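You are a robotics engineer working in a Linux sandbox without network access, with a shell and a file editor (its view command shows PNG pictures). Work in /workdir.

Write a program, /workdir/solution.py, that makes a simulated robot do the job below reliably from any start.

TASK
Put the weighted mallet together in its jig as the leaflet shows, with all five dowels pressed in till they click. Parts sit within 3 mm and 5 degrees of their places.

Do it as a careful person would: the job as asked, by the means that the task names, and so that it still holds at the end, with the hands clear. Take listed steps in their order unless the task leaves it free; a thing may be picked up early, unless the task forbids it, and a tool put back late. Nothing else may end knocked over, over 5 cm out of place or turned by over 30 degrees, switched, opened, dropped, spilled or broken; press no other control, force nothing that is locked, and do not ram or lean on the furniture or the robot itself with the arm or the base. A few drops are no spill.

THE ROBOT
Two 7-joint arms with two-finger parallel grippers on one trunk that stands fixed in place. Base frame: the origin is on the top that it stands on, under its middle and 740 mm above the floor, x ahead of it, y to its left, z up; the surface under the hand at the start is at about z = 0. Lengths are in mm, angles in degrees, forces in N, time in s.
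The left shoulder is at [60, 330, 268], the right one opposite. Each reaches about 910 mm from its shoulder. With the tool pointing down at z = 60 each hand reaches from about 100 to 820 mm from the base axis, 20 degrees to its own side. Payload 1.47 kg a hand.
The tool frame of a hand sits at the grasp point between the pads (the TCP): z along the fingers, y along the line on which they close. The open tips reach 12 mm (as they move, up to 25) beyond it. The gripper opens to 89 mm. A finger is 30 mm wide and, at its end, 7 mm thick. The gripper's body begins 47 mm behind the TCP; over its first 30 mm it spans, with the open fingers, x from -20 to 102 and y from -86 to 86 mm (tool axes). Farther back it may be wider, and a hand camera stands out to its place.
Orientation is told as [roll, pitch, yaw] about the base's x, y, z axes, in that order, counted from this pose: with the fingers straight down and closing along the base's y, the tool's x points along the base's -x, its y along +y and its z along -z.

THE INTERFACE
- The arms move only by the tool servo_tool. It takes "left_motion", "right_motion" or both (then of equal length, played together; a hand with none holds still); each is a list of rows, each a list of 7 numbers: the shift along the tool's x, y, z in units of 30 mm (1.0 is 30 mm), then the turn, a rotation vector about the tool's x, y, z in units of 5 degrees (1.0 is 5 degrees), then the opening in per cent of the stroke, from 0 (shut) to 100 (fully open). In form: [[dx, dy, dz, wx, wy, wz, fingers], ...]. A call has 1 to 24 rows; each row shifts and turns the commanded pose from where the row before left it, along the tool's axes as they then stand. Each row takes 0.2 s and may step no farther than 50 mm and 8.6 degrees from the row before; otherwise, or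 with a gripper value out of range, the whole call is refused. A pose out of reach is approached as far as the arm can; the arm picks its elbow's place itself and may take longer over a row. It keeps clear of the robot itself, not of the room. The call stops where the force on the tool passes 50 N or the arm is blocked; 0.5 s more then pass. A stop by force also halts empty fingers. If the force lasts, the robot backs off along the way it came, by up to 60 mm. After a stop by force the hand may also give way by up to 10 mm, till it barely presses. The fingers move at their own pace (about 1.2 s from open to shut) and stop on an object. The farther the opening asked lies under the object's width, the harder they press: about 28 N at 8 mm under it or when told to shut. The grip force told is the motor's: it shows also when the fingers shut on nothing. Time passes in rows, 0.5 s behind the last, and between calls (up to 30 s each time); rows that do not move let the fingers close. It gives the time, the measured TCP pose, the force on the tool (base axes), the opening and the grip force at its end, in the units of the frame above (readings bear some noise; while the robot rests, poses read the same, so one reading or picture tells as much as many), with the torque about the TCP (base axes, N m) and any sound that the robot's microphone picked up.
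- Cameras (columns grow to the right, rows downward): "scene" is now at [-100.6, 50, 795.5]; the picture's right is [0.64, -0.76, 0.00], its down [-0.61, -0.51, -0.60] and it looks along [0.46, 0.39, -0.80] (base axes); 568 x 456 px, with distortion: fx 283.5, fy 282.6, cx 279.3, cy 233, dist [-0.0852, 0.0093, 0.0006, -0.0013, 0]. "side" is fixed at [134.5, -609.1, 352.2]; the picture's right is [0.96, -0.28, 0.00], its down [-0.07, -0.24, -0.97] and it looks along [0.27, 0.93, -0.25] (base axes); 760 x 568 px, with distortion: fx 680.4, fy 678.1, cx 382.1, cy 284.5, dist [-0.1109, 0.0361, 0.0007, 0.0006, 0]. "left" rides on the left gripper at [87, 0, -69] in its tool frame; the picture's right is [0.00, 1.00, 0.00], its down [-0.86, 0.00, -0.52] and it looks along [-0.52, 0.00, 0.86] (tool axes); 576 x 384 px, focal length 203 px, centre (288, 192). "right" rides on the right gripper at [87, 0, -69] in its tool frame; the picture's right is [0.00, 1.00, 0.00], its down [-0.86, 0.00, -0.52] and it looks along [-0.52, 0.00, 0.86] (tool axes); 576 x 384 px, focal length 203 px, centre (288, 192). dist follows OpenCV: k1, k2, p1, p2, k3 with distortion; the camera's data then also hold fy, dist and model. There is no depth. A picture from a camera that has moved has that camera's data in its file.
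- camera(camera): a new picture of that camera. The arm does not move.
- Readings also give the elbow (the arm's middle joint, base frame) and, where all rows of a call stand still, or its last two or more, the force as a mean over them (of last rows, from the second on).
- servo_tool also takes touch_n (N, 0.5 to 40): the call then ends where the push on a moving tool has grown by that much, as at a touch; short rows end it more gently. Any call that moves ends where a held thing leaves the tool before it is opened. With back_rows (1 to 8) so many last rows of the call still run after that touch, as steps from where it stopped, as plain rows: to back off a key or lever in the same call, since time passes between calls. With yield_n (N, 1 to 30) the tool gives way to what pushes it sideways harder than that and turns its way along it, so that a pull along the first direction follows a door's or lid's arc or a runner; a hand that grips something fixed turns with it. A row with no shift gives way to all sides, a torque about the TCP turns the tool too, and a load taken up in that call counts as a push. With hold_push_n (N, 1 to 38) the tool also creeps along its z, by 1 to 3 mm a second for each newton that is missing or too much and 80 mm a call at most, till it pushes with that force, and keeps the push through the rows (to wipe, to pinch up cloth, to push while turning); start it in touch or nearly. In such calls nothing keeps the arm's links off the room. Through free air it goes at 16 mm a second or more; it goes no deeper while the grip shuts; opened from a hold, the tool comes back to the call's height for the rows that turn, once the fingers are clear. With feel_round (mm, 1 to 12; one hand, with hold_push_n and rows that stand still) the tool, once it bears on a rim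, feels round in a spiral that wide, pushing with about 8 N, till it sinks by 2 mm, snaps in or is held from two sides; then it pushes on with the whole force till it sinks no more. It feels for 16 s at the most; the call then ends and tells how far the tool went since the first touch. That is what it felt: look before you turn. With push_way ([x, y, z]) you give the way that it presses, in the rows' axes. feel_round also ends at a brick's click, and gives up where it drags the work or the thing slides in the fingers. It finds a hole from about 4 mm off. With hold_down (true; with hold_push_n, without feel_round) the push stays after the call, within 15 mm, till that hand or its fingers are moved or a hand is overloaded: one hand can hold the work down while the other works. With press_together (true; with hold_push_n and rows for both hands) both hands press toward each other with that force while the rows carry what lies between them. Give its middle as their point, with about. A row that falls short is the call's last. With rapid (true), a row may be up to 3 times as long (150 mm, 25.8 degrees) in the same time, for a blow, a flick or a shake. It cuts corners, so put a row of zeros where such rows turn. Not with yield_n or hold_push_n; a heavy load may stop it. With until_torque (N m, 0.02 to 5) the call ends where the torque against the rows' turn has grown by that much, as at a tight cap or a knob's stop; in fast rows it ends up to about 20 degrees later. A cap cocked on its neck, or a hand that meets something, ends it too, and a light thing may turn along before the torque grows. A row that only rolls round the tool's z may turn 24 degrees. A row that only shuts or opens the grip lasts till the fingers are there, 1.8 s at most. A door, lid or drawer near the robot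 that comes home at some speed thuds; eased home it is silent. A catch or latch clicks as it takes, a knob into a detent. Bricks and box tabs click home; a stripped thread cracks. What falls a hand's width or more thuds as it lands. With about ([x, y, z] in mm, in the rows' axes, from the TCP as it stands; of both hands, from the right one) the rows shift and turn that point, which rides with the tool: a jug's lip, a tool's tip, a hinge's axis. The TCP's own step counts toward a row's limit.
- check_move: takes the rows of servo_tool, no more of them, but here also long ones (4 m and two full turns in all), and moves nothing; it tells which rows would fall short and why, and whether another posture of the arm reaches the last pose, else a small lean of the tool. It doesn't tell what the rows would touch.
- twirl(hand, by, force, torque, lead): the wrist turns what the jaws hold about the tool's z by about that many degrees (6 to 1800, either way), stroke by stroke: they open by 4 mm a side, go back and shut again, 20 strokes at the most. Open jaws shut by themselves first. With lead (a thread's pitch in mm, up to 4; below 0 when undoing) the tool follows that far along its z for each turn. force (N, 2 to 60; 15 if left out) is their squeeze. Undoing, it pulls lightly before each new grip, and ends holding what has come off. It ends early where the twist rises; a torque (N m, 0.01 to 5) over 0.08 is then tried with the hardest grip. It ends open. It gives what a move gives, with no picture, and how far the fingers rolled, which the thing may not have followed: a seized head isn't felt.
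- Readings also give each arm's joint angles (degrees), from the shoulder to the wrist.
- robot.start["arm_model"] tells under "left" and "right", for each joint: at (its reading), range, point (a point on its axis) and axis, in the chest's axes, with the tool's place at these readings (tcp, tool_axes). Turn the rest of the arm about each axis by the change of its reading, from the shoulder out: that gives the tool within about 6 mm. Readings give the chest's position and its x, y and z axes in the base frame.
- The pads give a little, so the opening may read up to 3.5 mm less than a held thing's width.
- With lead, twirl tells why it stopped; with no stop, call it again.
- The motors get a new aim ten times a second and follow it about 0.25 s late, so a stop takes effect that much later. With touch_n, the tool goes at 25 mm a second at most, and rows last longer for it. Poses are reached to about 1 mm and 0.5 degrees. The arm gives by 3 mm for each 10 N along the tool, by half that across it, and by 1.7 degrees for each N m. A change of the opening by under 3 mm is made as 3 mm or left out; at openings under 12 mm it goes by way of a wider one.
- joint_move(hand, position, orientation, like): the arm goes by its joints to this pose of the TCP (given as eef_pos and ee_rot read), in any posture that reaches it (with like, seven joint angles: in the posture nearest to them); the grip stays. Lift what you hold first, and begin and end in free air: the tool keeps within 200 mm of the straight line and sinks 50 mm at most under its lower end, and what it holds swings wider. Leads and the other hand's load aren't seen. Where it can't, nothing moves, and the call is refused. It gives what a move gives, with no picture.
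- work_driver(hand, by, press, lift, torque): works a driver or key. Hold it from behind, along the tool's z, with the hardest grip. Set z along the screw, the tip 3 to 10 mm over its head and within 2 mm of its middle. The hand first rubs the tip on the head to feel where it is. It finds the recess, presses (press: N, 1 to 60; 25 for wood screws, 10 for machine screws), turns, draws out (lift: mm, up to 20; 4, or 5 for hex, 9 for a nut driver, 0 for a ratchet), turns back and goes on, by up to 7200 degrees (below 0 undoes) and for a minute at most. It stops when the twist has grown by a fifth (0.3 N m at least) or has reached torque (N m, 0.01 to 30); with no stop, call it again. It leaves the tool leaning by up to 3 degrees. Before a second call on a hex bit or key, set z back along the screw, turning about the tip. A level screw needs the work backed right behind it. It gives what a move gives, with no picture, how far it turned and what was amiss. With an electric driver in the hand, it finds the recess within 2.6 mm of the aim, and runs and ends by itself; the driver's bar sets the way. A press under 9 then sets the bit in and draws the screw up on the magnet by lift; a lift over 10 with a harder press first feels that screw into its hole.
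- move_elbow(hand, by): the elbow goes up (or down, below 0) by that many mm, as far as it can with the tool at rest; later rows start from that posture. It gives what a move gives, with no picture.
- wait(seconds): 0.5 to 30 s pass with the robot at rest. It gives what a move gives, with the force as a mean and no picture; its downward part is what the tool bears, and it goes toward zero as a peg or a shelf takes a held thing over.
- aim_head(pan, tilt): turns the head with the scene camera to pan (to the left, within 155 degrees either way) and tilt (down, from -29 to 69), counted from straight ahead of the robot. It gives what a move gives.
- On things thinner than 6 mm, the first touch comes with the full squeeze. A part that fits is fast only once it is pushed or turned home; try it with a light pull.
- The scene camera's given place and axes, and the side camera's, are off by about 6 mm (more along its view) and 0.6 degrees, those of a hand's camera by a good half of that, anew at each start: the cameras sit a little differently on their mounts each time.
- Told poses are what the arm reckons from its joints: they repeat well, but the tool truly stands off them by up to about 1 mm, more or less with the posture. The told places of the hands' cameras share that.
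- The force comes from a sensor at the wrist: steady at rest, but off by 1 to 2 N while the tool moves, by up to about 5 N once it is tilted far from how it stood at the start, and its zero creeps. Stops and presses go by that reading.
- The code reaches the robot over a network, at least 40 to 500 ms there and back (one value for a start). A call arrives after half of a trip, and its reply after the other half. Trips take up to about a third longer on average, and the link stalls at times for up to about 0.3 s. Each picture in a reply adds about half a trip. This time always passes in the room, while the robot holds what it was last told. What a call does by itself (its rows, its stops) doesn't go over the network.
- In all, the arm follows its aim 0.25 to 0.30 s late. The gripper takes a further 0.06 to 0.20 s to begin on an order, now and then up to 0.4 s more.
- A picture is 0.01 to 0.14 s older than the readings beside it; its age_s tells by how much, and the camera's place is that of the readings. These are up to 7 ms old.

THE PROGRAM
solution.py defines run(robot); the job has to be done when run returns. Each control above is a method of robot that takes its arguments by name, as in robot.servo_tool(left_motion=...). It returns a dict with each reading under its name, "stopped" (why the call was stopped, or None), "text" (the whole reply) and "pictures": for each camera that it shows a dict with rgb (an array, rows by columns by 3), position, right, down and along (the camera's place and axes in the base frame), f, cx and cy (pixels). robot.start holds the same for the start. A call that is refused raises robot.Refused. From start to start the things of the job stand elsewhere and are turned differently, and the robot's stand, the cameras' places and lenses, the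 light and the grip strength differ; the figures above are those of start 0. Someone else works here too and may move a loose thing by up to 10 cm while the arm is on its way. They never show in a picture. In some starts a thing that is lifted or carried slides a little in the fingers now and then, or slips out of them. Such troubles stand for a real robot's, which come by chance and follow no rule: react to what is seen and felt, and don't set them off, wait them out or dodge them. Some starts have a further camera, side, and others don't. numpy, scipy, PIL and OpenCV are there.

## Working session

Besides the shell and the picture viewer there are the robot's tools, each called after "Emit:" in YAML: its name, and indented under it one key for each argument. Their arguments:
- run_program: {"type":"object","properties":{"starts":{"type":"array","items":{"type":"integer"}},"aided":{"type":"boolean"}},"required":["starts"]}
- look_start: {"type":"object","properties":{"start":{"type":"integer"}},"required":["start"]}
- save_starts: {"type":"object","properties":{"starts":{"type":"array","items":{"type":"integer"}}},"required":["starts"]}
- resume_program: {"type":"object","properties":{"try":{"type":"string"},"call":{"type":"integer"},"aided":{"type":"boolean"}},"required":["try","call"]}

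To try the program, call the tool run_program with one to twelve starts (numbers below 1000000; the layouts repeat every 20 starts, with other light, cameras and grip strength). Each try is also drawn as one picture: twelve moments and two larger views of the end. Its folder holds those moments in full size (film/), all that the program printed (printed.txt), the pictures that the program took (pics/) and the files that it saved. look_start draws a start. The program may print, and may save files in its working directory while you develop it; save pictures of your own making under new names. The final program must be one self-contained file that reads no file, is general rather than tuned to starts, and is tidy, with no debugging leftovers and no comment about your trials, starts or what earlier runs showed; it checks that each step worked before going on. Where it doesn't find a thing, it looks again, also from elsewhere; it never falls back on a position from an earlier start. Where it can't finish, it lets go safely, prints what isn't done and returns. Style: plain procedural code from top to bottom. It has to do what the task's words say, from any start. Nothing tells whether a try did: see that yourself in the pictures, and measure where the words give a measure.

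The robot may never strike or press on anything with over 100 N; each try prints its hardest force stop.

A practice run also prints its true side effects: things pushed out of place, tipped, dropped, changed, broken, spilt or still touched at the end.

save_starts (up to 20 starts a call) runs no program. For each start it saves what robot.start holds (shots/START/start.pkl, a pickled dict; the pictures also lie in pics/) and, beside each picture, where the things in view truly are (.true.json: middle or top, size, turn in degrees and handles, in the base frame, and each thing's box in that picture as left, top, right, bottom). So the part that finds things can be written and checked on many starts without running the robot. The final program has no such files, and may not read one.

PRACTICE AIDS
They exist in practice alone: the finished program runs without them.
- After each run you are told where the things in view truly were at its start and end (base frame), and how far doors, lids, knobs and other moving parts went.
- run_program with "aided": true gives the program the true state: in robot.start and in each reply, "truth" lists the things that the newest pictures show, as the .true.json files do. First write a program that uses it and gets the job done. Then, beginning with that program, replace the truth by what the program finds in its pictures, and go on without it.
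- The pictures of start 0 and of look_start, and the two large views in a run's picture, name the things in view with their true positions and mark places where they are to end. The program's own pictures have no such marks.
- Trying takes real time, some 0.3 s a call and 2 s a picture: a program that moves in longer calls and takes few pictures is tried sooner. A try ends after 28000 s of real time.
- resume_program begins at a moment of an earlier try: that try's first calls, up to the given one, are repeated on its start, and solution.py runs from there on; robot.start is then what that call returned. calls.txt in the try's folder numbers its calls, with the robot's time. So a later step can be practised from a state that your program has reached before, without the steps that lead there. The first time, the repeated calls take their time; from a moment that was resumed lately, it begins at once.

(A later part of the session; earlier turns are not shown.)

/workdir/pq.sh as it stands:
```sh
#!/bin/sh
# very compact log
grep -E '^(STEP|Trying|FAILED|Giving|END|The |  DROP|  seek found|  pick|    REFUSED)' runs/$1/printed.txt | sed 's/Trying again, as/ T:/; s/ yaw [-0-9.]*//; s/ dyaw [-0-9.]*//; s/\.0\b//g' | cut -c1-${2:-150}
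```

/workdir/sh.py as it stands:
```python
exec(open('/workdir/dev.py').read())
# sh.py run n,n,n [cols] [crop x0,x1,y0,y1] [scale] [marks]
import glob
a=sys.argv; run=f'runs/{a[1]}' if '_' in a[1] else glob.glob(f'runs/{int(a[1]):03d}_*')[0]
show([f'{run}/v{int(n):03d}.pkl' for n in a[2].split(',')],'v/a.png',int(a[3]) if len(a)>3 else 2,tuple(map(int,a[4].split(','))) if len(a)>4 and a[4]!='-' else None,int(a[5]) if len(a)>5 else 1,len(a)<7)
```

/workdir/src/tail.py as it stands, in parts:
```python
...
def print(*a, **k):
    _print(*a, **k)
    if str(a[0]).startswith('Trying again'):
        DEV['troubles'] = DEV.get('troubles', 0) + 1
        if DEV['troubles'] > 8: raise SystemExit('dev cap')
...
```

Emit:
run_program:
  starts: [8,9,11,15]
  aided: true

```text
start 8: the program ran to its end; ended at 1333 s after 725 calls; force stops 0; side effects: none; picture: runs/014_start8/film.png
truly, at the start (base frame, mm): marked cheek middle [162.0, 474.0, 9.0], turned 44.0 degrees; mallet handle middle [391.0, 414.0, 11.0], turned -94.0 degrees; red cheek middle [434.0, 518.0, 9.0], turned 26.0 degrees; core block middle [162.0, 73.0, 11.0], turned 90.0 degrees; brass weight middle [327.0, -30.0, 11.0], turned -71.0 degrees; core block middle [572.0, 50.0, 11.0], turned 132.0 degrees; brass weight middle [500.0, 106.0, 11.0], turned 62.0 degrees; dowel middle [308.0, 112.0, 31.0], turned -90.0 degrees; dowel middle [344.0, 68.0, 31.0], turned -90.0 degrees; dowel middle [380.0, 112.0, 31.0], turned -90.0 degrees; dowel middle [416.0, 68.0, 31.0], turned -90.0 degrees; dowel middle [452.0, 112.0, 31.0], turned -90.0 degrees; vice screw middle [376.0, -151.0, 18.0], turned -89.0 degrees; vice screw middle [376.0, -221.0, 18.0], turned -91.0 degrees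; leaflet middle [655.0, 333.0, 133.0], turned -94.0 degrees; vice screw middle [376.0, -286.0, 18.0], turned -88.0 degrees
truly, at the end (base frame, mm): marked cheek middle [465.0, 250.0, 17.0], turned 90.0 degrees; mallet handle middle [371.0, 250.0, 37.0], turned -90.0 degrees; red cheek middle [465.0, 250.0, 57.0], turned 90.0 degrees; core block middle [465.0, 291.0, 37.0], turned -90.0 degrees; brass weight middle [465.0, 292.0, 37.0], turned -77.0 degrees; core block middle [466.0, 209.0, 37.0], turned -90.0 degrees; brass weight middle [466.0, 209.0, 37.0], turned -14.0 degrees; dowel middle [446.0, 291.0, 40.0], turned -121.0 degrees; dowel middle [446.0, 209.0, 39.0], turned -17.0 degrees; dowel middle [465.0, 250.0, 39.0], turned -78.0 degrees; dowel middle [485.0, 291.0, 40.0], turned -91.0 degrees; dowel middle [485.0, 209.0, 39.0], turned 60.0 degrees; leaflet middle [655.0, 333.0, 133.0], turned -94.0 degrees; vice screw middle [376.0, -286.0, 18.0], turned -88.0 degrees; vice screw middle [376.0, -221.0, 18.0], turned -91.0 degrees; padauk socket knob middle [365.0, -632.0, 17.0], turned -68.0 degrees
0.1, 0.6] weight [464.5, 211.1, 92.2] yaw 44.8 tilt 0.4 | err [-1.5, 1.1, 0.2] ttilt 179
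    look 105 aim_at [1250s]
  grip 0.67 d [0.3, -0.0, -0.3] rot [-0.0, 0.1, -0.0] reg [-0.2, 0.3, 0.2] weight [464.8, 210.2, 65.1] yaw 44.8 tilt 0.1 | err [-1.2, 0.2, 0.1] ttilt 179
  lowered True height 13.6 (release 14, entry 22)
    look 106 inspect [1261s]
  inspect 2.8 [0.33, 0.34, 0.34, 0.08, 0.04, 0.07, 0.06] off [-0.6, -0.1, 2.8] weight [464.0, 210.2, 39.3] yaw -0.3 tilt 0.0 | err [-2.0, 1.2, 2.3] ttilt 180
    servo [464.0, 210.1, 72.3] aim [464.0, 210.2, 65.4] F [-0.6, 0.4, 1.9] gap 0.0  stopped in row 19 (left hand): the force on the tool changed by as muc
  pushed to 10 N: tcp z 72.3 clicks 5
  pressed 10: felt 0.9
    look 107 inspect [1285s]
  inspect 0.4 [0.81, 0.8, 0.58, 0.17, 0.18, 0.26, 0.2] off [-0.0, -0.2, 0.4] weight [464.5, 210.2, 36.9] yaw -0.3 tilt 0.0 | err [-1.5, 1.2, -0.1] ttilt 180
STEP ('red cheek', 0, 0) [1285s] real 696
    look 108 line_up_over [1290s]
  confirm True [0.83, 0.79, 0.35] red cheek [433.7, 518.8, 9.0] yaw 115.9 tilt 0.0 | err [-0.3, 0.8, -0.0] dyaw -0.1 ttilt 0
  pick left final head 26 tilt 0 w 58.0+12 tcp [0.0, 0.0, 24.1]
    jm left [463.0, 251.0, 106.0] like [11.0, -0.0, 0.0, 139.0, 0.0, 41.0, 101.0] got [-4.0, 0.0, 16.0, 139.0, -0.0, 41.0, 101.0] 
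    look 109 aim_at [1305s]
  grip 0.83 d [0.2, -0.2, 1.2] rot [-0.0, 0.0, 0.0] reg [0.2, 0.8, 0.1] red cheek [463.5, 251.7, 89.9] yaw 179.7 tilt 0.1 | err [-0.5, 0.7, -0.1] dyaw -0.3 ttilt 0
    look 110 aim_at [1309s]
  grip 0.84 d [-0.0, -0.0, 0.0] rot [0.0, 0.0, -0.0] reg [0.1, 1.1, 0.0] red cheek [462.9, 251.6, 82.1] yaw 179.7 tilt 0.1 | err [-1.1, 0.6, 0.1] dyaw -0.3 ttilt 0
    look 111 aim_at [1312s]
  grip 0.85 d [0.0, -0.0, -0.0] rot [-0.0, -0.0, -0.0] reg [0.1, 1.1, -0.3] red cheek [463.4, 250.7, 81.6] yaw 179.7 tilt 0.1 | err [-0.6, 0.7, -0.4] dyaw -0.3 ttilt 0
    servo [463.7, 249.7, 90.4] aim [463.4, 249.5, 70.2] F [0.3, 0.7, 1.4] gap 58.0  stopped in row 7 (left hand): the force on the tool changed by as much
    servo [464.3, 249.2, 72.4] aim [463.4, 249.5, 90.4] F [0.1, 0.9, 1.8] gap 58.0  FEEL stopped in row 3 (left hand): it sank and bears again, or is held from
  lowered True height -0.9 (release 0, entry 18)
    look 112 inspect [1331s]
  inspect 0.2 [0.79, 0.79, 0.79, 0.32, 0.17, 0.25] off [0.3, -0.5, 0.2] red cheek [463.5, 250.4, 57.2] yaw -0.1 tilt 0.2 | err [-1.5, 0.4, 0.2] dyaw -0.1 ttilt 0
The mallet is put together.
END [1333s] real 726 looks 112

start 9: the program ran to its end; ended at 975 s after 626 calls; force stops 0; side effects: none; picture: runs/014_start9/film.png
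truly, at the start (base frame, mm): marked cheek middle [231.0, 488.0, 9.0], turned 155.0 degrees; mallet handle middle [349.0, 384.0, 11.0], turned -87.0 degrees; red cheek middle [491.0, 524.0, 9.0], turned -80.0 degrees; core block middle [318.0, -8.0, 11.0], turned 126.0 degrees; brass weight middle [217.0, -10.0, 11.0], turned -167.0 degrees; core block middle [583.0, -18.0, 11.0], turned -45.0 degrees; brass weight middle [539.0, 61.0, 11.0], turned 36.0 degrees; dowel middle [308.0, 112.0, 31.0], turned -90.0 degrees; dowel middle [344.0, 68.0, 31.0], turned -90.0 degrees; dowel middle [380.0, 112.0, 31.0], turned -90.0 degrees; dowel middle [416.0, 68.0, 31.0], turned -90.0 degrees; dowel middle [452.0, 112.0, 31.0], turned -90.0 degrees; vice screw middle [376.0, -151.0, 18.0], turned -89.0 degrees; vice screw middle [376.0, -221.0, 18.0], turned -91.0 degrees; leaflet middle [666.0, 341.0, 133.0], turned -94.0 degrees; vice screw middle [376.0, -286.0, 18.0], turned -88.0 degrees
truly, at the end (base frame, mm): marked cheek middle [465.0, 251.0, 17.0], turned -90.0 degrees; mallet handle middle [371.0, 250.0, 37.0], turned -90.0 degrees; red cheek middle [465.0, 250.0, 57.0], turned 90.0 degrees; core block middle [465.0, 292.0, 37.0], turned -90.0 degrees; brass weight middle [465.0, 293.0, 37.0], turned -170.0 degrees; core block middle [466.0, 210.0, 37.0], turned 90.0 degrees; brass weight middle [466.0, 210.0, 37.0], turned 32.0 degrees; dowel middle [445.0, 292.0, 39.0], turned -90.0 degrees; dowel middle [446.0, 210.0, 39.0], turned -79.0 degrees; dowel middle [465.0, 251.0, 40.0], turned -76.0 degrees; dowel middle [484.0, 292.0, 39.0], turned -75.0 degrees; dowel middle [485.0, 210.0, 39.0], turned -90.0 degrees; leaflet middle [666.0, 341.0, 133.0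], turned -94.0 degrees; vice screw middle [376.0, -286.0, 18.0], turned -88.0 degrees; vice screw middle [376.0, -221.0, 18.0], turned -91.0 degrees; padauk socket knob middle [365.0, -632.0, 17.0], turned -68.0 degrees
m True [0.61, 0.57] weight [539.3, 60.2, 10.5] yaw 0.2 tilt 0.0 | err [0.3, -0.8, -0.5] ttilt 0
  pick left final head 0 tilt 0 w 20+12 tcp [0.0, 0.0, 34.1]
    look 104 aim_at [900s]
  grip 0.68 d [-0.3, 0.1, 1.1] rot [0.0, 0.1, -0.0] reg [-0.3, -0.2, -0.3] weight [465.1, 209.4, 91.0] yaw 0.4 tilt 0.1 | err [0.1, -0.6, -0.0] ttilt 1
    look 105 aim_at [904s]
  grip 0.55 d [-0.1, -0.1, 0.1] rot [0.0, 0.3, -0.0] reg [-0.2, -0.4, -0.6] weight [465.4, 209.5, 66.3] yaw 0.3 tilt 0.7 | err [-0.6, -0.5, 0.3] ttilt 0
  lowered True height 13.7 (release 14, entry 22)
    look 106 inspect [915s]
  inspect 2.3 [0.54, 0.55, 0.56, 0.16, 0.06, 0.15, 0.07] off [-0.5, -0.2, 2.3] weight [464.9, 209.4, 38.8] yaw 0.2 tilt 0.0 | err [-1.1, -0.6, 1.8] ttilt 0
    servo [465.1, 209.6, 72.3] aim [464.9, 209.4, 65.4] F [-0.3, 0.5, 0.4] gap 0.0  stopped in row 20 (left hand): the force on the tool changed by as muc
  pushed to 10 N: tcp z 72.3 clicks 5
  pressed 10: felt 0.9
    look 107 inspect [935s]
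  inspect 0.6 [0.82, 0.83, 0.54, 0.12, 0.08, 0.26, 0.24] off [0.4, 0.0, 0.6] weight [465.8, 209.6, 37.1] yaw 0.2 tilt 0.0 | err [-0.2, -0.4, 0.1] ttilt 0
STEP ('red cheek', 0, 0) [935s] real 570
    jm left [507.0, 360.0, 111.0] like [-3.0, 6.0, -1.0, 131.0, -0.0, 43.0, 1.0] got [5.0, 6.0, -9.0, 131.0, 1.0, 43.0, 0.0] 
    look 108 line_up_over [942s]
  confirm True [0.78, 0.74, 0.33] red cheek [491.7, 523.6, 9.0] yaw 10.1 tilt 0.0 | err [0.7, -0.4, 0.0] dyaw 0.1 ttilt 0
  pick left final head -80 tilt 0 w 58.0+12 tcp [0.0, 0.0, 24.1]
    jm left [465.0, 250.0, 106.0] like [11.0, 0.0, 0.0, 139.0, 0.0, 41.0, 101.0] got [4.0, 0.0, 7.0, 139.0, 0.0, 41.0, 101.0] 
    look 109 aim_at [959s]
  grip 0.78 d [-0.3, 0.1, 0.2] rot [-0.1, 0.1, -0.2] reg [-0.2, 0.1, -0.1] red cheek [464.5, 249.7, 90.8] yaw -179.8 tilt 0.2 | err [0.5, -0.3, -0.2] dyaw 0.2 ttilt 0
    look 110 aim_at [962s]
  grip 0.78 d [0.0, -0.0, -0.0] rot [-0.1, 0.0, -0.0] reg [-0.2, 0.4, -0.2] red cheek [465.2, 250.2, 82.2] yaw -179.7 tilt 0.3 | err [0.2, 0.2, 0.2] dyaw 0.3 ttilt 0
    servo [465.5, 250.0, 72.7] aim [465.0, 250.2, 68.8] F [-0.3, 0.5, 0.0] gap 58.0  stopped in row 15 (left hand): the force on the tool changed by as muc
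  lowered True height 0.4 (release 0, entry 18)
    look 111 inspect [973s]
  inspect 0.5 [0.68, 0.67, 0.66, 0.31, 0.14, 0.24] off [0.1, -0.3, 0.5] red cheek [464.9, 249.7, 57.5] yaw 0.3 tilt 0.1 | err [-0.1, -0.3, 0.5] dyaw 0.3 ttilt 0
The mallet is put together.
END [975s] real 589 looks 111

start 11: the program ran to its end; ended at 1081 s after 667 calls; force stops 0; side effects: none; picture: runs/014_start11/film.png
truly, at the start (base frame, mm): marked cheek middle [175.0, 608.0, 9.0], turned 135.0 degrees; mallet handle middle [393.0, 511.0, 11.0], turned -102.0 degrees; red cheek middle [446.0, 664.0, 9.0], turned 130.0 degrees; core block middle [186.0, 236.0, 11.0], turned 16.0 degrees; brass weight middle [433.0, 96.0, 11.0], turned 23.0 degrees; core block middle [571.0, 101.0, 11.0], turned 58.0 degrees; brass weight middle [270.0, 237.0, 11.0], turned -111.0 degrees; dowel middle [308.0, 212.0, 31.0], turned -90.0 degrees; dowel middle [344.0, 168.0, 31.0], turned -90.0 degrees; dowel middle [380.0, 212.0, 31.0], turned -90.0 degrees; dowel middle [416.0, 168.0, 31.0], turned -90.0 degrees; dowel middle [452.0, 212.0, 31.0], turned -90.0 degrees; vice screw middle [376.0, -51.0, 18.0], turned -89.0 degrees; leaflet middle [664.0, 427.0, 133.0], turned -86.0 degrees; vice screw middle [376.0, -121.0, 18.0], turned -91.0 degrees; vice screw middle [376.0, -186.0, 18.0], turned -88.0 degrees
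truly, at the end (base frame, mm): marked cheek middle [466.0, 351.0, 17.0], turned -90.0 degrees; mallet handle middle [371.0, 351.0, 37.0], turned -90.0 degrees; red cheek middle [465.0, 350.0, 57.0], turned -90.0 degrees; core block middle [466.0, 392.0, 37.0], turned 90.0 degrees; brass weight middle [465.0, 309.0, 37.0], turned 24.0 degrees; core block middle [465.0, 309.0, 37.0], turned 90.0 degrees; brass weight middle [466.0, 392.0, 37.0], turned -100.0 degrees; dowel middle [446.0, 392.0, 39.0], turned -69.0 degrees; dowel middle [446.0, 310.0, 38.0], turned 171.0 degrees; dowel middle [465.0, 351.0, 39.0], turned -90.0 degrees; dowel middle [485.0, 392.0, 39.0], turned -24.0 degrees; dowel middle [485.0, 310.0, 39.0], turned -90.0 degrees; leaflet middle [664.0, 427.0, 133.0], turned -86.0 degrees; padauk socket knob middle [365.0, -532.0, 17.0], turned -68.0 degrees; vice screw middle [376.0, -186.0, 18.0], turned -88.0 degrees; walnut socket knob middle [365.0, -668.0, 17.0], turned -79.0 degrees
463.9, 308.9, 91.6] yaw -0.3 tilt 0.2 | err [-1.1, -0.1, 0.6] ttilt 0
    look 99 aim_at [1000s]
  grip 0.71 d [0.1, 0.0, -0.0] rot [0.0, 0.2, -0.0] reg [-0.5, -0.5, -0.6] weight [464.5, 310.7, 66.1] yaw -0.3 tilt 0.4 | err [-0.5, -0.3, 0.1] ttilt 0
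    look 100 aim_at [1003s]
  grip 0.68 d [0.0, -0.0, -0.1] rot [0.0, 0.2, -0.0] reg [-0.6, -0.6, -0.4] weight [465.0, 309.8, 65.0] yaw -0.2 tilt 0.2 | err [0.0, -0.2, -0.0] ttilt 0
  lowered True height 14.2 (release 14, entry 22)
    look 101 inspect [1015s]
  inspect 2.5 [0.59, 0.6, 0.61, 0.11, 0.11, 0.17, 0.12] off [-0.5, -0.1, 2.5] weight [464.0, 309.8, 39.0] yaw -0.2 tilt 0.0 | err [-1.0, 0.8, 2.0] ttilt 0
    jm left [464.0, 310.0, 106.0] like [3.0, -1.0, 0.0, 140.0, 0.0, 41.0, 93.0] got [11.0, -1.0, -8.0, 140.0, -0.0, 41.0, 94.0] 
    servo [464.1, 309.7, 72.3] aim [464.0, 309.8, 65.4] F [-0.8, -0.2, 1.3] gap 0.0  stopped in row 19 (left hand): the force on the tool changed by as muc
  pushed to 10 N: tcp z 72.3 clicks 5
  pressed 10: felt 0.9
    look 102 inspect [1037s]
  inspect 1.1 [0.83, 0.82, 0.56, 0.14, 0.09, 0.26, 0.24] off [-0.3, -0.2, 1.1] weight [464.2, 309.6, 37.6] yaw -0.2 tilt 0.0 | err [-0.8, 0.6, 0.6] ttilt 0
STEP ('red cheek', 0, 0) [1037s] real 558
    look 103 line_up_over [1044s]
  confirm True [0.83, 0.79] red cheek [445.5, 664.6, 9.0] yaw 39.8 tilt 0.0 | err [-0.5, 0.6, 0.0] dyaw -0.2 ttilt 0
  pick left final head -50 tilt 10 w 58.0+12 tcp [0.0, -1.1, 26.4]
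    look 104 aim_at [1060s]
  grip 0.86 d [-0.9, 0.1, -0.5] rot [-0.1, -0.0, 0.1] reg [-0.3, -0.2, -0.1] red cheek [464.5, 349.5, 90.9] yaw 179.6 tilt 0.3 | err [-0.5, 0.5, -0.1] dyaw -0.4 ttilt 0
    look 105 aim_at [1063s]
  grip 0.86 d [0.0, -0.0, -0.0] rot [-0.1, 0.0, 0.0] reg [-0.3, -0.1, -0.2] red cheek [463.8, 351.4, 82.2] yaw 179.6 tilt 0.5 | err [-0.2, 0.4, 0.2] dyaw -0.4 ttilt 1
    look 106 aim_at [1066s]
  grip 0.85 d [-0.0, -0.0, 0.0] rot [-0.0, -0.0, 0.0] reg [-0.2, -0.3, -0.2] red cheek [464.3, 350.5, 81.7] yaw -179.8 tilt 0.3 | err [-0.7, 0.5, -0.3] dyaw 0.2 ttilt 0
    servo [465.2, 352.7, 74.4] aim [465.0, 352.8, 70.8] F [-0.6, 0.8, 1.0] gap 58.0  stopped in row 15 (left hand): the force on the tool changed by as muc
  lowered True height 0.6 (release 0, entry 18)
    look 107 inspect [1079s]
  inspect 1.1 [0.78, 0.77, 0.77, 0.27, 0.17, 0.22] off [0.3, -0.2, 1.1] red cheek [464.7, 350.5, 58.1] yaw -0.4 tilt 0.3 | err [-0.3, 0.5, 1.1] dyaw -0.4 ttilt 0
The mallet is put together.
END [1081s] real 581 looks 107

start 15: the program ran to its end; ended at 985 s after 597 calls; force stops 0; side effects: none; picture: runs/014_start15/film.png
truly, at the start (base frame, mm): marked cheek middle [234.0, 378.0, 9.0], turned 179.0 degrees; mallet handle middle [310.0, 248.0, 11.0], turned -89.0 degrees; red cheek middle [387.0, 368.0, 9.0], turned 82.0 degrees; core block middle [285.0, -201.0, 11.0], turned -9.0 degrees; brass weight middle [179.0, -200.0, 11.0], turned -156.0 degrees; core block middle [398.0, -153.0, 11.0], turned 124.0 degrees; brass weight middle [149.0, -103.0, 11.0], turned -163.0 degrees; dowel middle [258.0, -38.0, 31.0], turned -90.0 degrees; dowel middle [294.0, -82.0, 31.0], turned -90.0 degrees; dowel middle [330.0,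 -38.0, 31.0], turned -90.0 degrees; dowel middle [366.0, -82.0, 31.0], turned -90.0 degrees; dowel middle [402.0, -38.0, 31.0], turned -90.0 degrees; leaflet middle [619.0, 117.0, 133.0], turned -89.0 degrees; vice screw middle [326.0, -301.0, 18.0], turned -89.0 degrees; vice screw middle [326.0, -371.0, 18.0], turned -91.0 degrees; vice screw middle [326.0, -436.0, 18.0], turned -88.0 degrees
truly, at the end (base frame, mm): marked cheek middle [415.0, 100.0, 17.0], turned -90.0 degrees; mallet handle middle [321.0, 99.0, 37.0], turned -90.0 degrees; red cheek middle [415.0, 100.0, 57.0], turned 90.0 degrees; core block middle [414.0, 141.0, 37.0], turned 90.0 degrees; brass weight middle [415.0, 60.0, 37.0], turned -153.0 degrees; core block middle [415.0, 59.0, 37.0], turned -90.0 degrees; brass weight middle [414.0, 141.0, 37.0], turned -166.0 degrees; dowel middle [395.0, 141.0, 39.0], turned -80.0 degrees; dowel middle [395.0, 59.0, 39.0], turned -78.0 degrees; dowel middle [415.0, 100.0, 39.0], turned -75.0 degrees; dowel middle [434.0, 141.0, 40.0], turned -30.0 degrees; dowel middle [434.0, 59.0, 39.0], turned -89.0 degrees; leaflet middle [619.0, 117.0, 133.0], turned -89.0 degrees; vice screw middle [326.0, -436.0, 18.0], turned -88.0 degrees; vice screw middle [326.0, -371.0, 18.0], turned -91.0 degrees; vice screw middle [326.0, -301.0, 18.0], turned -89.0 degrees
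lt 0
    look 85 aim_at [908s]
  grip 0.58 d [0.1, -0.0, -0.1] rot [0.0, 0.1, -0.0] reg [0.0, 0.1, -0.5] weight [412.8, 58.3, 65.5] yaw -0.3 tilt 0.3 | err [-2.2, 0.3, -0.5] ttilt 1
    servo [415.1, 58.7, 86.9] aim [414.5, 58.7, 79.9] F [0.8, -0.1, -0.1] gap 20.0  stopped in row 6 (left hand): the force on the tool changed by as much
    servo [412.8, 59.2, 74.8] aim [414.5, 58.7, 86.9] F [0.2, 0.0, 1.0] gap 20.0  FEEL stopped in row 3 (left hand): it sank and bears again, or is held from
  lowered True height 9.6 (release 14, entry 22)
    look 86 inspect [924s]
  inspect 2.4 [0.64, 0.66, 0.28, 0.16, 0.13, 0.15, 0.12] off [-0.4, 0.5, 2.4] weight [412.8, 59.1, 38.9] yaw -0.2 tilt 0.0 | err [-1.2, -0.9, 1.9] ttilt 0
    servo [413.2, 58.7, 71.7] aim [412.8, 59.1, 65.4] F [0.4, 0.0, 0.6] gap 0.0  stopped in row 20 (left hand): the force on the tool changed by as muc
  pushed to 10 N: tcp z 71.7 clicks 5
  pressed 10: felt 0.3
    look 87 inspect [946s]
  inspect -0.5 [0.81, 0.49, 0.5, 0.12, 0.27, 0.27, 0.25] off [0.2, 0.4, -0.5] weight [413.4, 59.0, 36.0] yaw -0.2 tilt 0.1 | err [-1.6, -1.0, -1.0] ttilt 0
STEP ('red cheek', 0, 0) [946s] real 567
    look 88 line_up_over [952s]
  confirm True [0.86, 0.82, 0.34] red cheek [385.9, 367.9, 9.0] yaw 171.9 tilt 0.0 | err [-1.1, -0.1, 0.0] dyaw -0.1 ttilt 0
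  pick left final head 82 tilt 0 w 58.0+12 tcp [0.0, 0.0, 27.1]
    jm left [414.0, 100.0, 109.0] like [33.0, 1.0, 0.0, 137.0, 0.0, 42.0, 123.0] got [20.0, 2.0, 13.0, 137.0, -0.0, 42.0, 123.0] 
    look 89 aim_at [967s]
  grip 0.78 d [0.6, 0.1, 1.4] rot [0.0, -0.0, 0.0] reg [-0.2, 0.8, -0.1] red cheek [413.5, 101.7, 88.9] yaw 179.7 tilt 0.1 | err [-0.5, -0.3, -0.1] dyaw -0.3 ttilt 0
    look 90 aim_at [970s]
  grip 0.80 d [0.1, -0.0, -0.0] rot [0.0, 0.0, 0.0] reg [0.0, 0.9, -0.1] red cheek [413.9, 100.2, 82.4] yaw 179.8 tilt 0.3 | err [-1.1, 0.2, 0.4] dyaw -0.2 ttilt 0
    servo [414.1, 98.5, 93.7] aim [413.7, 98.5, 73.5] F [0.3, 0.0, 0.1] gap 58.0  stopped in row 6 (left hand): the force on the tool changed by as much
    servo [414.3, 98.3, 76.8] aim [413.7, 98.5, 93.7] F [0.4, 0.0, -0.1] gap 58.0  FEEL stopped in row 3 (left hand): it sank and bears again, or is held from
  lowered True height 0.3 (release 0, entry 18)
    look 91 inspect [983s]
  inspect 0.4 [0.7, 0.7, 0.31, 0.32, 0.29, 0.17] off [0.4, -0.3, 0.4] red cheek [414.1, 99.8, 57.4] yaw -0.2 tilt 0.1 | err [-0.9, -0.2, 0.4] dyaw -0.2 ttilt 0
The mallet is put together.
END [985s] real 591 looks 91
```

```bash
cd /workdir; for s in 8 9 11 15; do echo "== $s"; ./pq.sh 014_start$s 130 | grep -v -E "^STEP|pick left final head [-0-9]* tilt 0 w [0-9]*\+12"; done
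```

```text
== 8
  pick left final head 45 tilt 10 w 58+12 tcp [-0, -1.1, 29.4]
  DROP share 0.79 at [-40, -8, 110] in jig
 T: the dowel slipped out of the fingers.
  seek found dowel [416.1, 211.5, 21] tilt 90 | err [-0.9, 0.5, 0] ttilt 90
  pick left spare [354, 251, 16] head 78 tilt 45 w 10+5 tcp [-24.6, 0, 19.9]
  DROP share 0.00 at [-121, -182, 109] in jig
 T: the dowel slipped out of the fingers.
  seek found dowel [343.1, 69, 30.1] tilt 0.1 | err [-0.9, 1, -0.9] ttilt 0
  DROP share 0.61 at [9, -80, 109] in jig
 T: the dowel slipped out of the fingers.
  seek found dowel [474.6, 134.2, 5] tilt 90 | err [-0.4, 1.2, 0] ttilt 90
  pick left spare [354, 251, 16] head -89 tilt 45 w 10+5 tcp [-26.3, 0, 51.9]
 T: the fingers met something on their way down to the dowel.
  pick left spare [354, 251, 16] head -87 tilt 30 w 10+5 tcp [-27.1, -0, 30.9]
  pick left spare [354, 197, 16] head -1 tilt 35 w 10+11 tcp [-27.1, 0, 32.7]
 T: the block is not to be seen in its place.
  seek found block [480.9, 152.5, 21.4] tilt 25.8 | err [-1.1, 0.5, -0.6] ttilt 155
  pick left final head 81 tilt 26 w 58+12 tcp [0, -0, 28.1]
  DROP share 1.00 at [-1, 42, 92] in jig
 T: the weight slipped out of the fingers.
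  seek found weight [464.2, 293.2, 38.2] tilt 0 | err [-0.8, 1.2, 1.2] ttilt 0
  DROP share 0.00 at [35, -144, 94] in jig
 T: the weight slipped out of the fingers.
  seek found weight [520.3, 97, 10] tilt 90 | err [-0.7, 1, 0] ttilt 90
  pick left spare [354, 197, 16] head -27 tilt 45 w 20+11 tcp [-23.3, 0, 17.6]
The mallet is put together.
END [1333s] real 726 looks 112
== 9
  DROP share 0.00 at [-233, 237, 92] in jig
 T: the marked cheek slipped out of the fingers.
  seek found marked cheek [231.7, 488, 9] tilt 0 | err [0.7, -0, 0] ttilt 0
  DROP share 1.00 at [-19, 41, 109] in jig
 T: the dowel slipped out of the fingers.
  seek found dowel [445.5, 291, 48.7] tilt 0.1 | err [0.5, 0, -0.3] ttilt 0
  DROP share 0.83 at [17, 2, 109] in jig
 T: the dowel slipped out of the fingers.
  seek found dowel [476.9, 251, 53.3] tilt 11.3 | err [-0.1, -1, 0.3] ttilt 12
  pick left final head 0 tilt 11 w 10+12 tcp [-0, -0, 69.5]
The mallet is put together.
END [975s] real 589 looks 111
== 11
  DROP share 0.14 at [-242, 249, 95] in jig
 T: the marked cheek slipped out of the fingers.
  seek found marked cheek [215.1, 599.7, 9] tilt 0 | err [0.1, -0.3, 0] ttilt 0
  DROP share 0.25 at [-91, -154, 111] in jig
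 T: the dowel slipped out of the fingers.
  seek found dowel [389.9, 171.5, 25] tilt 90 | err [-0.1, 0.5, 0] ttilt 90
  pick left spare [355, 350, 16] head -58 tilt 0 w 10+11 tcp [-21.3, 0, 35.9]
  pick left spare [355, 296, 16] head -179 tilt 45 w 10+11 tcp [-26.3, 0, 19.9]
  DROP share 0.90 at [18, 16, 109] in jig
 T: the dowel slipped out of the fingers.
  seek found dowel [484, 365.5, 53] tilt 0 | err [0, 0.5, 0] ttilt 1
  pick left final head 0 tilt 0 w 20+11 tcp [0, 0, 34.1]
  DROP share 1.00 at [-0, 41, 93] in jig
 T: the weight slipped out of the fingers.
  seek found weight [464.4, 392, 36] tilt 0.1 | err [-0.6, -2, -17] ttilt 21
  pick left final head -50 tilt 10 w 58+12 tcp [0, -1.1, 26.4]
The mallet is put together.
END [1081s] real 581 looks 107
== 15
  pick left final head -1 tilt 10 w 58+12 tcp [0, -1.1, 29.4]
  DROP share 0.70 at [-19, -43, 110] in jig
 T: the dowel slipped out of the fingers.
  seek found dowel [379.5, 8.3, 5] tilt 90 | err [-1.5, 0.3, 0] ttilt 90
  pick left spare [304, 100, 16] head 89 tilt 0 w 54+5 tcp [-18.2, -10.6, 27]
 T: the dowel is not where it was.
  seek found dowel [308.8, 100.2, 21] tilt 90 | err [-0.2, 0.2, 0] ttilt 90
  pick left spare [304, 46, 16] head -92 tilt 45 w 10+11 tcp [-26.3, 0, 19.9]
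  DROP share 0.60 at [9, -49, 112] in jig
 T: the dowel slipped out of the fingers.
  seek found dowel [423.4, 51.2, 53] tilt 0 | err [-1.6, 0.2, 0] ttilt 0
  pick left final head 0 tilt 10 w 20+12 tcp [1.8, 0, 38.8]
  DROP share 1.00 at [0, 42, 92] in jig
 T: the weight slipped out of the fingers.
  seek found weight [413.4, 141.7, 39.6] tilt 0 | err [-0.6, 0.7, 2.6] ttilt 0
  pick left final head 0 tilt 10 w 20+12 tcp [1.8, 0, 38.8]
The mallet is put together.
END [985s] real 591 looks 91
```

```bash
cd /workdir; grep -B16 -A6 "block is not to be seen" runs/014_start8/printed.txt | cut -c1-200; echo; grep -A26 "DROP share 1.00" runs/014_start11/printed.txt | cut -c1-200
```

```text
  lowered True height -0.4 (release 0, entry 40)
    look 70 inspect [863s]
  inspect -1.0 [0.81, 0.76, 0.24, 0.19, 0.28, 0.27, 0.26, 0.25, 0.25, 0.24, 0.23] off [-0.0, 0.8, -1.0] block [463.5, 292.7, 36.0] yaw -0.2 tilt 0.0 | err [-0.5, 0.7, -1.0] dyaw -0.2 ttilt 0
STEP ('block', 0, -41) [863s] real 429
    look 71 line_up_over [871s]
  confirm True [0.81, 0.77] block [570.9, 50.8, 11.0] yaw 42.4 tilt 0.0 | err [-1.1, 0.8, 0.0] dyaw 0.4 ttilt 0
  pick left final head -48 tilt 0 w 58.0+12 tcp [-0.0, -7.9, 28.1]
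    look 72 aim_at [888s]
  grip 0.79 d [-1.1, -0.1, 1.7] rot [-0.0, -0.4, -0.0] reg [-0.5, 0.5, -0.6] block [462.9, 211.5, 90.6] yaw 0.1 tilt 0.4 | err [-1.1, 1.5, -1.4] dyaw 0.1 ttilt 0
    look 73 aim_at [891s]
  grip 0.75 d [-0.3, 0.0, 0.2] rot [0.0, -0.2, -0.0] reg [-0.7, 0.4, -0.4] block [462.9, 210.0, 84.3] yaw -0.4 tilt 0.5 | err [-1.1, 2.0, -1.7] dyaw -0.4 ttilt 0
    servo [464.0, 200.0, 94.9] aim [463.5, 200.4, 52.9] F [-0.4, 0.0, 1.5] gap 58.0  stopped in row 6 (left hand): the force on the tool changed by as much
    servo [464.6, 197.0, 93.0] aim [466.1, 196.9, 53.1] F [-0.2, -0.6, 0.1] gap 58.0  stopped in row 3 (left hand): the force on the tool changed by as much
    servo [467.3, 196.2, 89.4] aim [467.2, 196.6, 53.1] F [-0.5, -0.3, 0.4] gap 58.0  stopped in row 4 (left hand): the force on the tool changed by as much
  lowered True height 33.3 (release 0, entry 40)
    look 74 inspect [940s]
Trying again, as the block is not to be seen in its place.
  seek block [463.4, 209.9, 77.6] yaw -0.1 tilt 0.0 | err [-18.6, 57.9, 55.6] dyaw 8.9 ttilt 155 [940s]
    jm left [463.0, 210.0, 150.0] like [17.0, -3.0, 0.0, 134.0, 0.0, 49.0, 87.0] got [10.0, -3.0, 6.0, 134.0, 0.0, 49.0, 86.0] 
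    look 75 look_at [947s]
    look 76 look_at [951s]
    look 77 look_at [956s]
  anyhow 150 0.73 (3 views) block [480.7, 152.5, 21.7] yaw 172.9 tilt 25.7 | err [-1.3, 0.5, -0.3] dyaw 1.9 ttilt 155

  DROP share 1.00 at [-0.0, 41.0, 93.0] in jig
Trying again, as the weight slipped out of the fingers.
  seek weight [464.9, 392.8, 92.1] yaw -0.1 tilt 0.2 | err [194.9, 155.8, 81.1] ttilt 0 [807s]
    look 73 look_at [810s]
    look 74 look_at [814s]
    look 75 look_at [818s]
  anyhow 150 0.32 (3 views) weight [464.3, 392.0, 35.5] yaw -0.2 tilt 0.1 | err [-0.7, -2.0, -17.5] ttilt 21
  anyhow 150 0.16 (3 views) weight [464.0, 309.7, 37.9] yaw -0.2 tilt 0.1 | err [-1.0, -84.3, -15.1] ttilt 21
    look 76 look_at [827s]
    look 77 look_at [831s]
    jm left [464.0, 392.0, 151.0] like [-9.0, -5.0, 0.0, 137.0, 0.0, 49.0, -79.0] got [-2.0, -5.0, -6.0, 137.0, -1.0, 49.0, -78.0] 
    look 78 look_at [835s]
  anyhow 24 0.35 (3 views) weight [464.4, 392.0, 36.0] yaw -0.2 tilt 0.1 | err [-0.6, -2.0, -17.0] ttilt 21
    look 79 look_at [841s]
    look 80 look_at [845s]
    jm left [464.0, 310.0, 153.0] like [3.0, -7.0, 0.0, 137.0, 0.0, 49.0, -67.0] got [9.0, -6.0, -6.0, 137.0, -1.0, 49.0, -66.0] 
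    look 81 look_at [849s]
  anyhow 24 0.17 (3 views) weight [464.7, 310.4, 40.4] yaw -0.2 tilt 0.0 | err [-0.3, -83.6, -12.6] ttilt 21
    look 82 look_at [857s]
    look 83 look_at [860s]
    look 84 look_at [863s]
    jm left [465.0, 580.0, 230.0] like [-32.0, 1.0, 0.0, 115.0, 0.0, 64.0, -15.0] got [-19.0, 1.0, -13.0, 115.0, 0.0, 63.0, -15.0] 
    look 85 look_at [870s]
    look 86 look_at [874s]
    look 87 look_at [879s]
    look 88 look_at [883s]
  anyhow 430 0.42 (16 views) weight [464.7, 396.4, 51.8] yaw -0.2 tilt 0.3 | err [-0.3, 2.4, -1.2] ttilt 21
```

```bash
cd /workdir; grep -A52 "DROP share 1.00" runs/014_start11/printed.txt | tail -26 | cut -c1-200; python sh.py 014_start8 72,73,74,75 2 150,426,60,330 2; cp v/a.png v/b.png;  python sh.py 014_start11 76,77,78 3 200,376,100,260 3 no
```

```text
  anyhow 430 0.16 (16 views) weight [464.0, 309.7, 38.1] yaw -0.2 tilt 0.1 | err [-1.0, -84.3, -14.9] ttilt 21
    look 89 look_at [917s]
    look 90 look_at [921s]
    look 91 look_at [925s]
  anyhow 24 0.32 (3 views) weight [464.4, 391.8, 36.1] yaw -0.2 tilt 0.1 | err [-0.6, -2.2, -16.9] ttilt 21
  anyhow 24 0.00 (3 views) weight [443.7, 400.9, 10.5] yaw 0.0 tilt 0.0 | err [-21.3, 6.9, -42.5] ttilt 21
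    jm left [467.0, 353.0, 160.0] like [-2.0, -7.0, -1.0, 136.0, -0.0, 50.0, -3.0] got [-8.0, -7.0, 5.0, 136.0, 1.0, 50.0, -3.0] 
    look 92 look_at [934s]
    look 93 look_at [938s]
    look 94 look_at [942s]
  anyhow 24 0.20 (3 views) weight [464.9, 310.8, 40.4] yaw -0.2 tilt 0.0 | err [-0.1, -83.2, -12.6] ttilt 21
  seek found weight [464.4, 392.0, 36.0] yaw -0.2 tilt 0.1 | err [-0.6, -2.0, -17.0] ttilt 21
    look 95 inspect [946s]
  inspect 17.9 [0.24, 0.23, 0.31, 0.31, 0.6, 0.6, 0.56] off [0.3, -0.3, 17.9] weight [465.2, 392.2, 54.4] yaw -0.2 tilt 0.0 | err [0.2, -1.8, 1.4] ttilt 21
    servo [465.5, 392.1, 90.1] aim [465.2, 392.2, 65.4] F [-0.3, -0.2, 0.8] gap 0.0  stopped in row 10 (left hand): the force on the tool changed by as muc
  pushed to 10 N: tcp z 72.3 clicks 5
  pressed 10: felt 0.9
    look 96 inspect [979s]
  inspect 0.5 [0.83, 0.84, 0.53, 0.13, 0.09, 0.29, 0.26] off [0.5, 0.1, 0.5] weight [465.4, 392.5, 37.0] yaw -0.2 tilt 0.1 | err [-0.6, -0.5, -0.0] ttilt 0
STEP ('weight', 0, -41) [979s] real 521
    look 97 line_up_over [983s]
  confirm True [0.61, 0.58, 0.05] weight [432.7, 96.2, 10.5] yaw -0.0 tilt 0.0 | err [-0.3, 0.2, -0.5] ttilt 0
  pick left final head 0 tilt 0 w 20+12 tcp [0.0, 0.0, 34.1]
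    jm left [465.0, 310.0, 116.0] like [3.0, -2.0, 0.0, 140.0, 0.0, 43.0, 3.0] got [14.0, -2.0, -12.0, 140.0, -1.0, 42.0, 4.0] 
    look 98 aim_at [996s]
  grip 0.77 d [-0.2, 0.0, 0.6] rot [0.0, 0.1, -0.0] reg [-0.4, -0.6, -0.3] weight [463.9, 308.9, 91.6] yaw -0.3 tilt 0.2 | err [-1.1, -0.1, 0.6] ttilt 0
```

View /workdir/v/b.png

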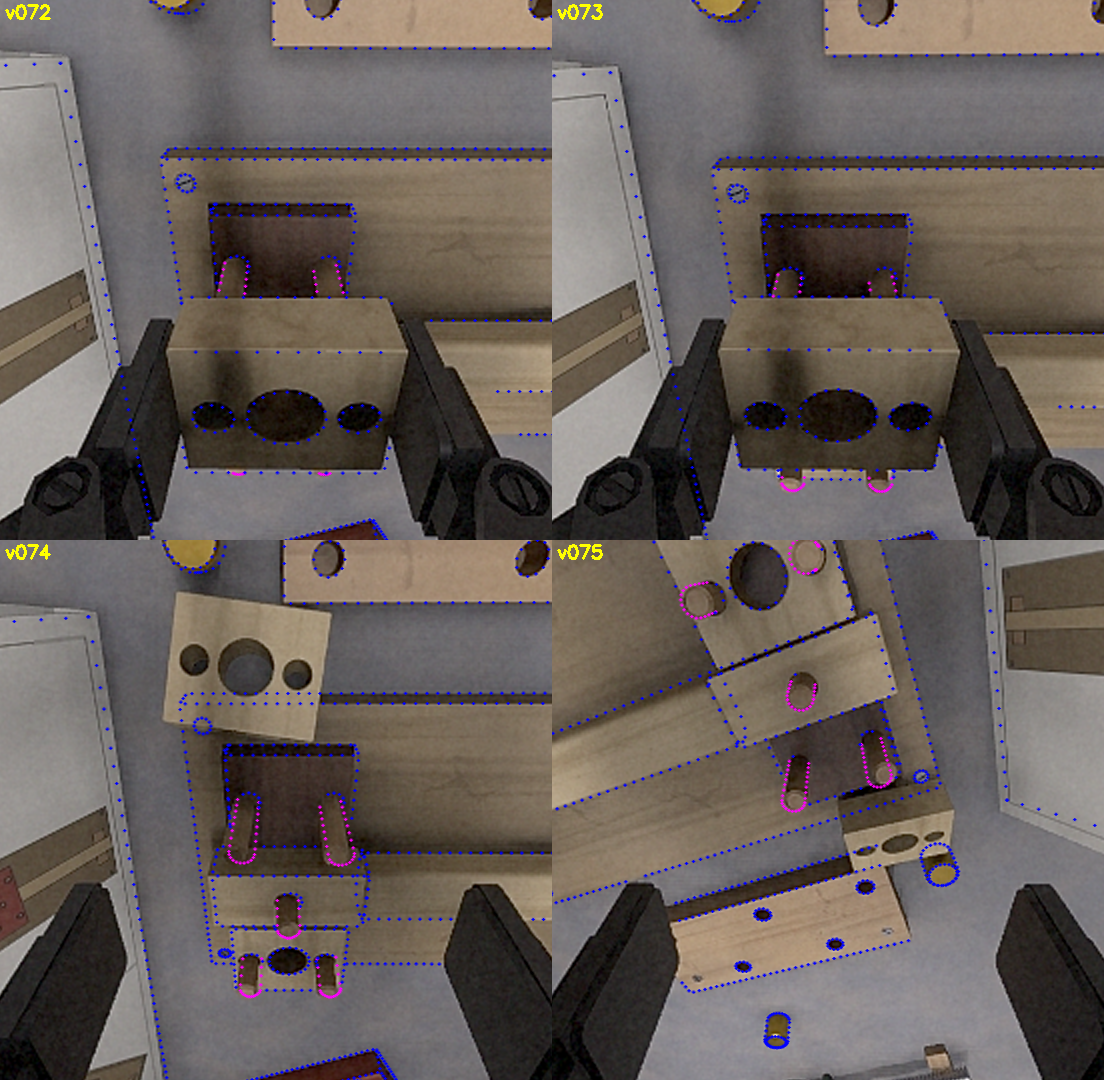

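View /workdir/v/a.png

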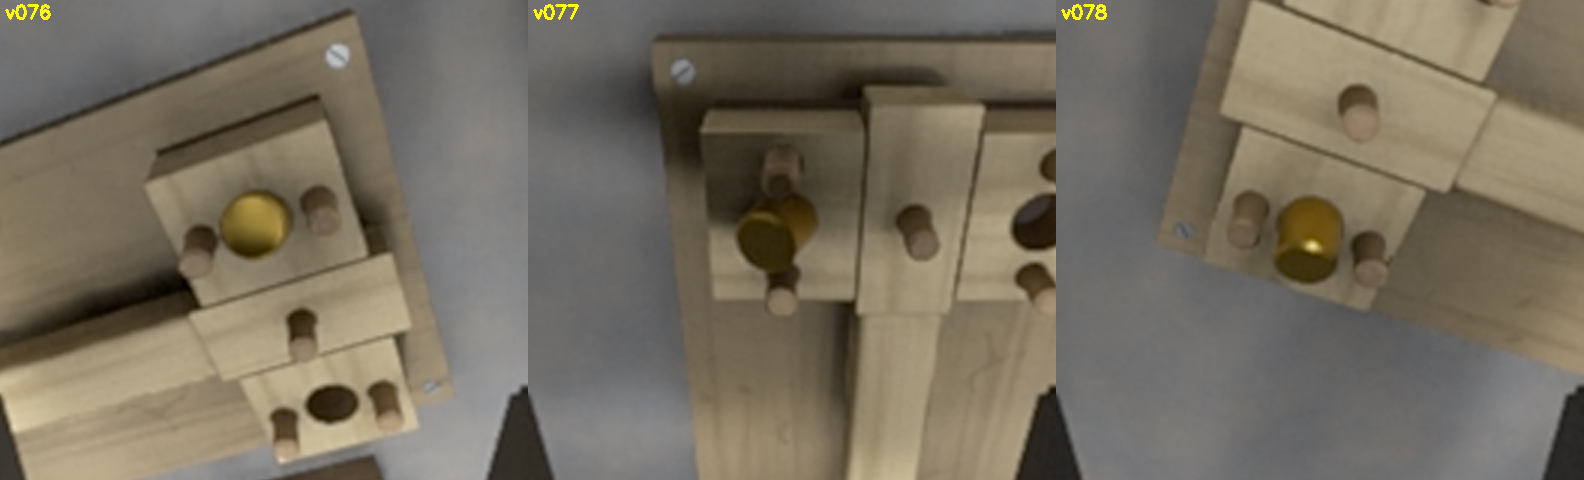

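```bash
cd /workdir; cat > t20.py <<'EOF'
import re,glob,numpy as np,ast,collections
rows=collections.defaultdict(list)
for f in sorted(glob.glob('runs/01[234]_*/printed.txt')):
    last=None; feel=0; ds=None
    for l in open(f):
        if l.startswith('  pick'): ds=np.zeros(3); tcp=l.split('tcp')[-1].strip()
        m=re.match(r'  grip (\S+) d (\[.*?\]) rot (\[.*?\]) reg (\[.*?\]) ([a-z ]+) (\[.*?\]) .*err (\[.*?\])',l)
        if m:
            ds=ds+ast.literal_eval(m[2]); last=(m[5],np.array(ast.literal_eval(m[7])),ds.copy(),np.array(ast.literal_eval(m[4])),ast.literal_eval(m[6])); n=0
        if last and l.startswith('    servo'): n+=1
        if l.startswith('  lowered') and last:
            rows[last[0]].append((f[5:16],last[1],last[2],last[3],n,l.split()[3],last[4],tcp)); last=None
for k,v in rows.items():
    e=np.array([r[1] for r in v]); d=np.array([r[2] for r in v])
    print(k,len(v),'err mean',e.mean(0).round(2),'sd',e.std(0).round(2),'d mean',np.median(d,0).round(2),'sd',d.std(0).round(2),'servo lines',collections.Counter(r[4] for r in v))
for r in rows['block']: print(r[0],r[1],r[2].round(1),r[3],r[4],r[5],round(r[6][1]),r[7])
EOF
python t20.py
```

```text
marked cheek 16 err mean [0.02 0.21 0.11] sd [0.71 0.56 0.32] d mean [-0.2   0.1   0.05] sd [0.58 0.1  0.62] servo lines Counter({0: 12, 1: 3, 2: 1})
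dowel 80 err mean [0.24 0.11 0.25] sd [0.81 0.5  0.56] d mean [0.1  0.   0.35] sd [0.33 0.12 0.73] servo lines Counter({2: 72, 1: 5, 3: 3})
handle 16 err mean [ 0.49  0.4  -0.34] sd [0.65 0.37 0.37] d mean [ 0.05 -0.1   1.  ] sd [0.7  0.13 0.61] servo lines Counter({1: 14, 2: 1, 0: 1})
block 30 err mean [-0.16 -0.53 -0.67] sd [0.79 1.   0.43] d mean [-0.9  0.   1.4] sd [0.6  0.1  1.21] servo lines Counter({1: 19, 2: 7, 3: 3, 0: 1})
weight 25 err mean [ 0.24 -0.06  0.51] sd [0.94 0.49 0.46] d mean [0.2 0.1 0.1] sd [0.35 0.1  0.62] servo lines Counter({0: 21, 2: 2, 1: 2})
red cheek 14 err mean [-0.14  0.31  0.11] sd [0.74 0.28 0.33] d mean [-0.2   0.1   0.25] sd [0.43 0.1  0.55] servo lines Counter({1: 7, 2: 6, 4: 1})
012_start10 [ 1.5 -0.5 -0.8] [-1.6  0.1  0.9] [ 0.3 -0.3 -0.3] 2 -0.3 192 [-0.0, -1.1, 30.4]
012_start10 [ 0.1 -0.8 -0.4] [0.1 0.2 0.6] [-0.2 -0.5 -0. ] 2 -0.7 108 [0.0, 0.0, 28.1]
012_start3/ [ 0.4 -0.9 -0.7] [-0.8  0.1  0.5] [0.5 0.1 0.1] 1 -0.5 441 [0.0, -7.9, 28.1]
012_start3/ [ 1.4 -1.2  0.2] [-1.2  0.1  1.8] [ 0.6 -0.5  0.2] 1 -0.3 359 [0.0, -7.9, 28.1]
012_start4/ [-0.9  0.3 -0.7] [-0.1 -0.1  1.4] [-0.2  1.1  0. ] 1 -0.5 192 [0.0, 0.0, 28.1]
012_start4/ [-0.5 -0.4 -1.1] [-1.5 -0.1  2.2] [ 0.6  0.9 -0.1] 1 -0.3 110 [0.0, 0.0, 28.1]
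012_start6/ [-1.1  0.1 -1.1] [-0.4 -0.1  1.4] [-0.3  0.8 -0.2] 1 -0.3 392 [0.0, 0.0, 28.1]
012_start6/ [-0.3 -0.9 -0.6] [ 0.2 -0.1  1.6] [ 0.   0.3 -0.3] 1 -0.6 310 [0.0, 0.0, 28.1]
013_start13 [ 0.  -0.7 -1.3] [-0.4 -0.1  1. ] [-0.2  0.7  0.1] 1 -1.0 141 [0.0, 0.0, 28.1]
013_start13 [ 0.1 -1.8 -0.5] [-0.6 -0.1  1.9] [ 0.3  0.2 -0.1] 1 -0.6 59 [0.0, 0.0, 28.1]
013_start14 [ 0.7 -1.1 -0.9] [-1.4  0.   0.9] [ 0.6  0.3 -0.4] 2 0.3 241 [0.0, 0.0, 28.1]
013_start14 [ 0.1 -1.3 -0.5] [-1.3  0.   1.5] [ 0.3 -0.3 -0.2] 2 -1.0 159 [0.0, 0.0, 28.1]
013_start16 [-0.1 -0.5 -0.3] [-1.2  0.1  1.6] [-0.4  0.3  0.1] 1 -0.6 192 [0.0, 0.0, 28.1]
013_start16 [-0.7 -1.1 -0.1] [-0.3  0.1  0.6] [-0.5 -0.2  0.2] 1 -0.5 110 [0.0, -1.1, 30.4]
013_start18 [ 1.3 -1.6 -0.9] [-0.6  0.   1.4] [ 0.4 -0.2 -0.5] 0 -0.5 140 [0.0, 0.0, 28.1]
013_start18 [ 0.2 -1.3 -0.4] [-0.4  0.1  0.8] [ 0.1 -0.4 -0.1] 2 -0.6 59 [0.0, 0.0, 28.1]
013_start25 [ 0.6 -0.8 -0.2] [-1.  -0.1  0.9] [1.  0.1 0.1] 1 -0.2 141 [0.0, 0.0, 28.1]
013_start25 [ 0.2  2.  -1.1] [-0.9 -0.1  5.8] [ 0.3  0.1 -0.1] 3 38.4 59 [0.0, 9.0, 30.4]
013_start25 [-0.2  2.  -0.6] [-1.  -0.1  5.8] [ 0.1 -0.  -0.1] 1 -0.4 59 [0.0, 9.0, 30.4]
013_start7/ [-0.2  0.2 -1.2] [-0.7  0.1  1.8] [-0.1  0.4 -0.2] 1 -0.6 391 [0.0, 0.0, 28.1]
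013_start7/ [-0.1 -0.9 -0.6] [-1.9  0.1  1.6] [-0.2 -0.4 -0.1] 1 -0.4 310 [0.0, 0.0, 28.1]
014_start11 [-0.3 -0.3 -0.4] [-0.3  0.   0.7] [-0.   0.1 -0.2] 3 -0.9 392 [0.0, 0.0, 28.1]
014_start11 [-0.8 -1.3 -0.1] [-1.4  0.   1.3] [-0.8 -0.8  0.3] 1 -0.0 311 [0.0, 0.0, 28.1]
014_start15 [-1.2 -1.1 -0.6] [-0.9  0.   1.3] [ 0.2  0.7 -0.3] 1 -0.3 141 [0.0, 0.0, 28.1]
014_start15 [-1.3 -1.4 -1. ] [-0.9  0.1  1.6] [ 0.1  0.2 -0.2] 1 -0.7 59 [0.0, 0.0, 28.1]
014_start8/ [-1.6 -0.1 -1.2] [-0.5 -0.2  2. ] [-0.3  1.  -0. ] 1 -0.4 292 [0.0, 0.0, 28.1]
014_start8/ [-1.1  2.  -1.7] [-1.4 -0.1  1.9] [-0.7  0.4 -0.4] 3 33.3 210 [-0.0, -7.9, 28.1]
014_start8/ [-1.4 -0.2  0.1] [-1.9 -0.2  0.9] [-0.8  0.7  0.7] 2 -1.1 210 [0.0, -0.0, 28.1]
014_start9/ [ 0.3 -0.5 -0.7] [-1.8  0.1  1.1] [-0.2  0.5 -0.1] 2 -0.4 290 [0.0, 0.0, 28.1]
014_start9/ [ 0.1 -1.7 -0.6] [-2.   0.1  1. ] [-0.2 -0.1  0.1] 1 -0.4 209 [0.0, 0.0, 28.1]
```

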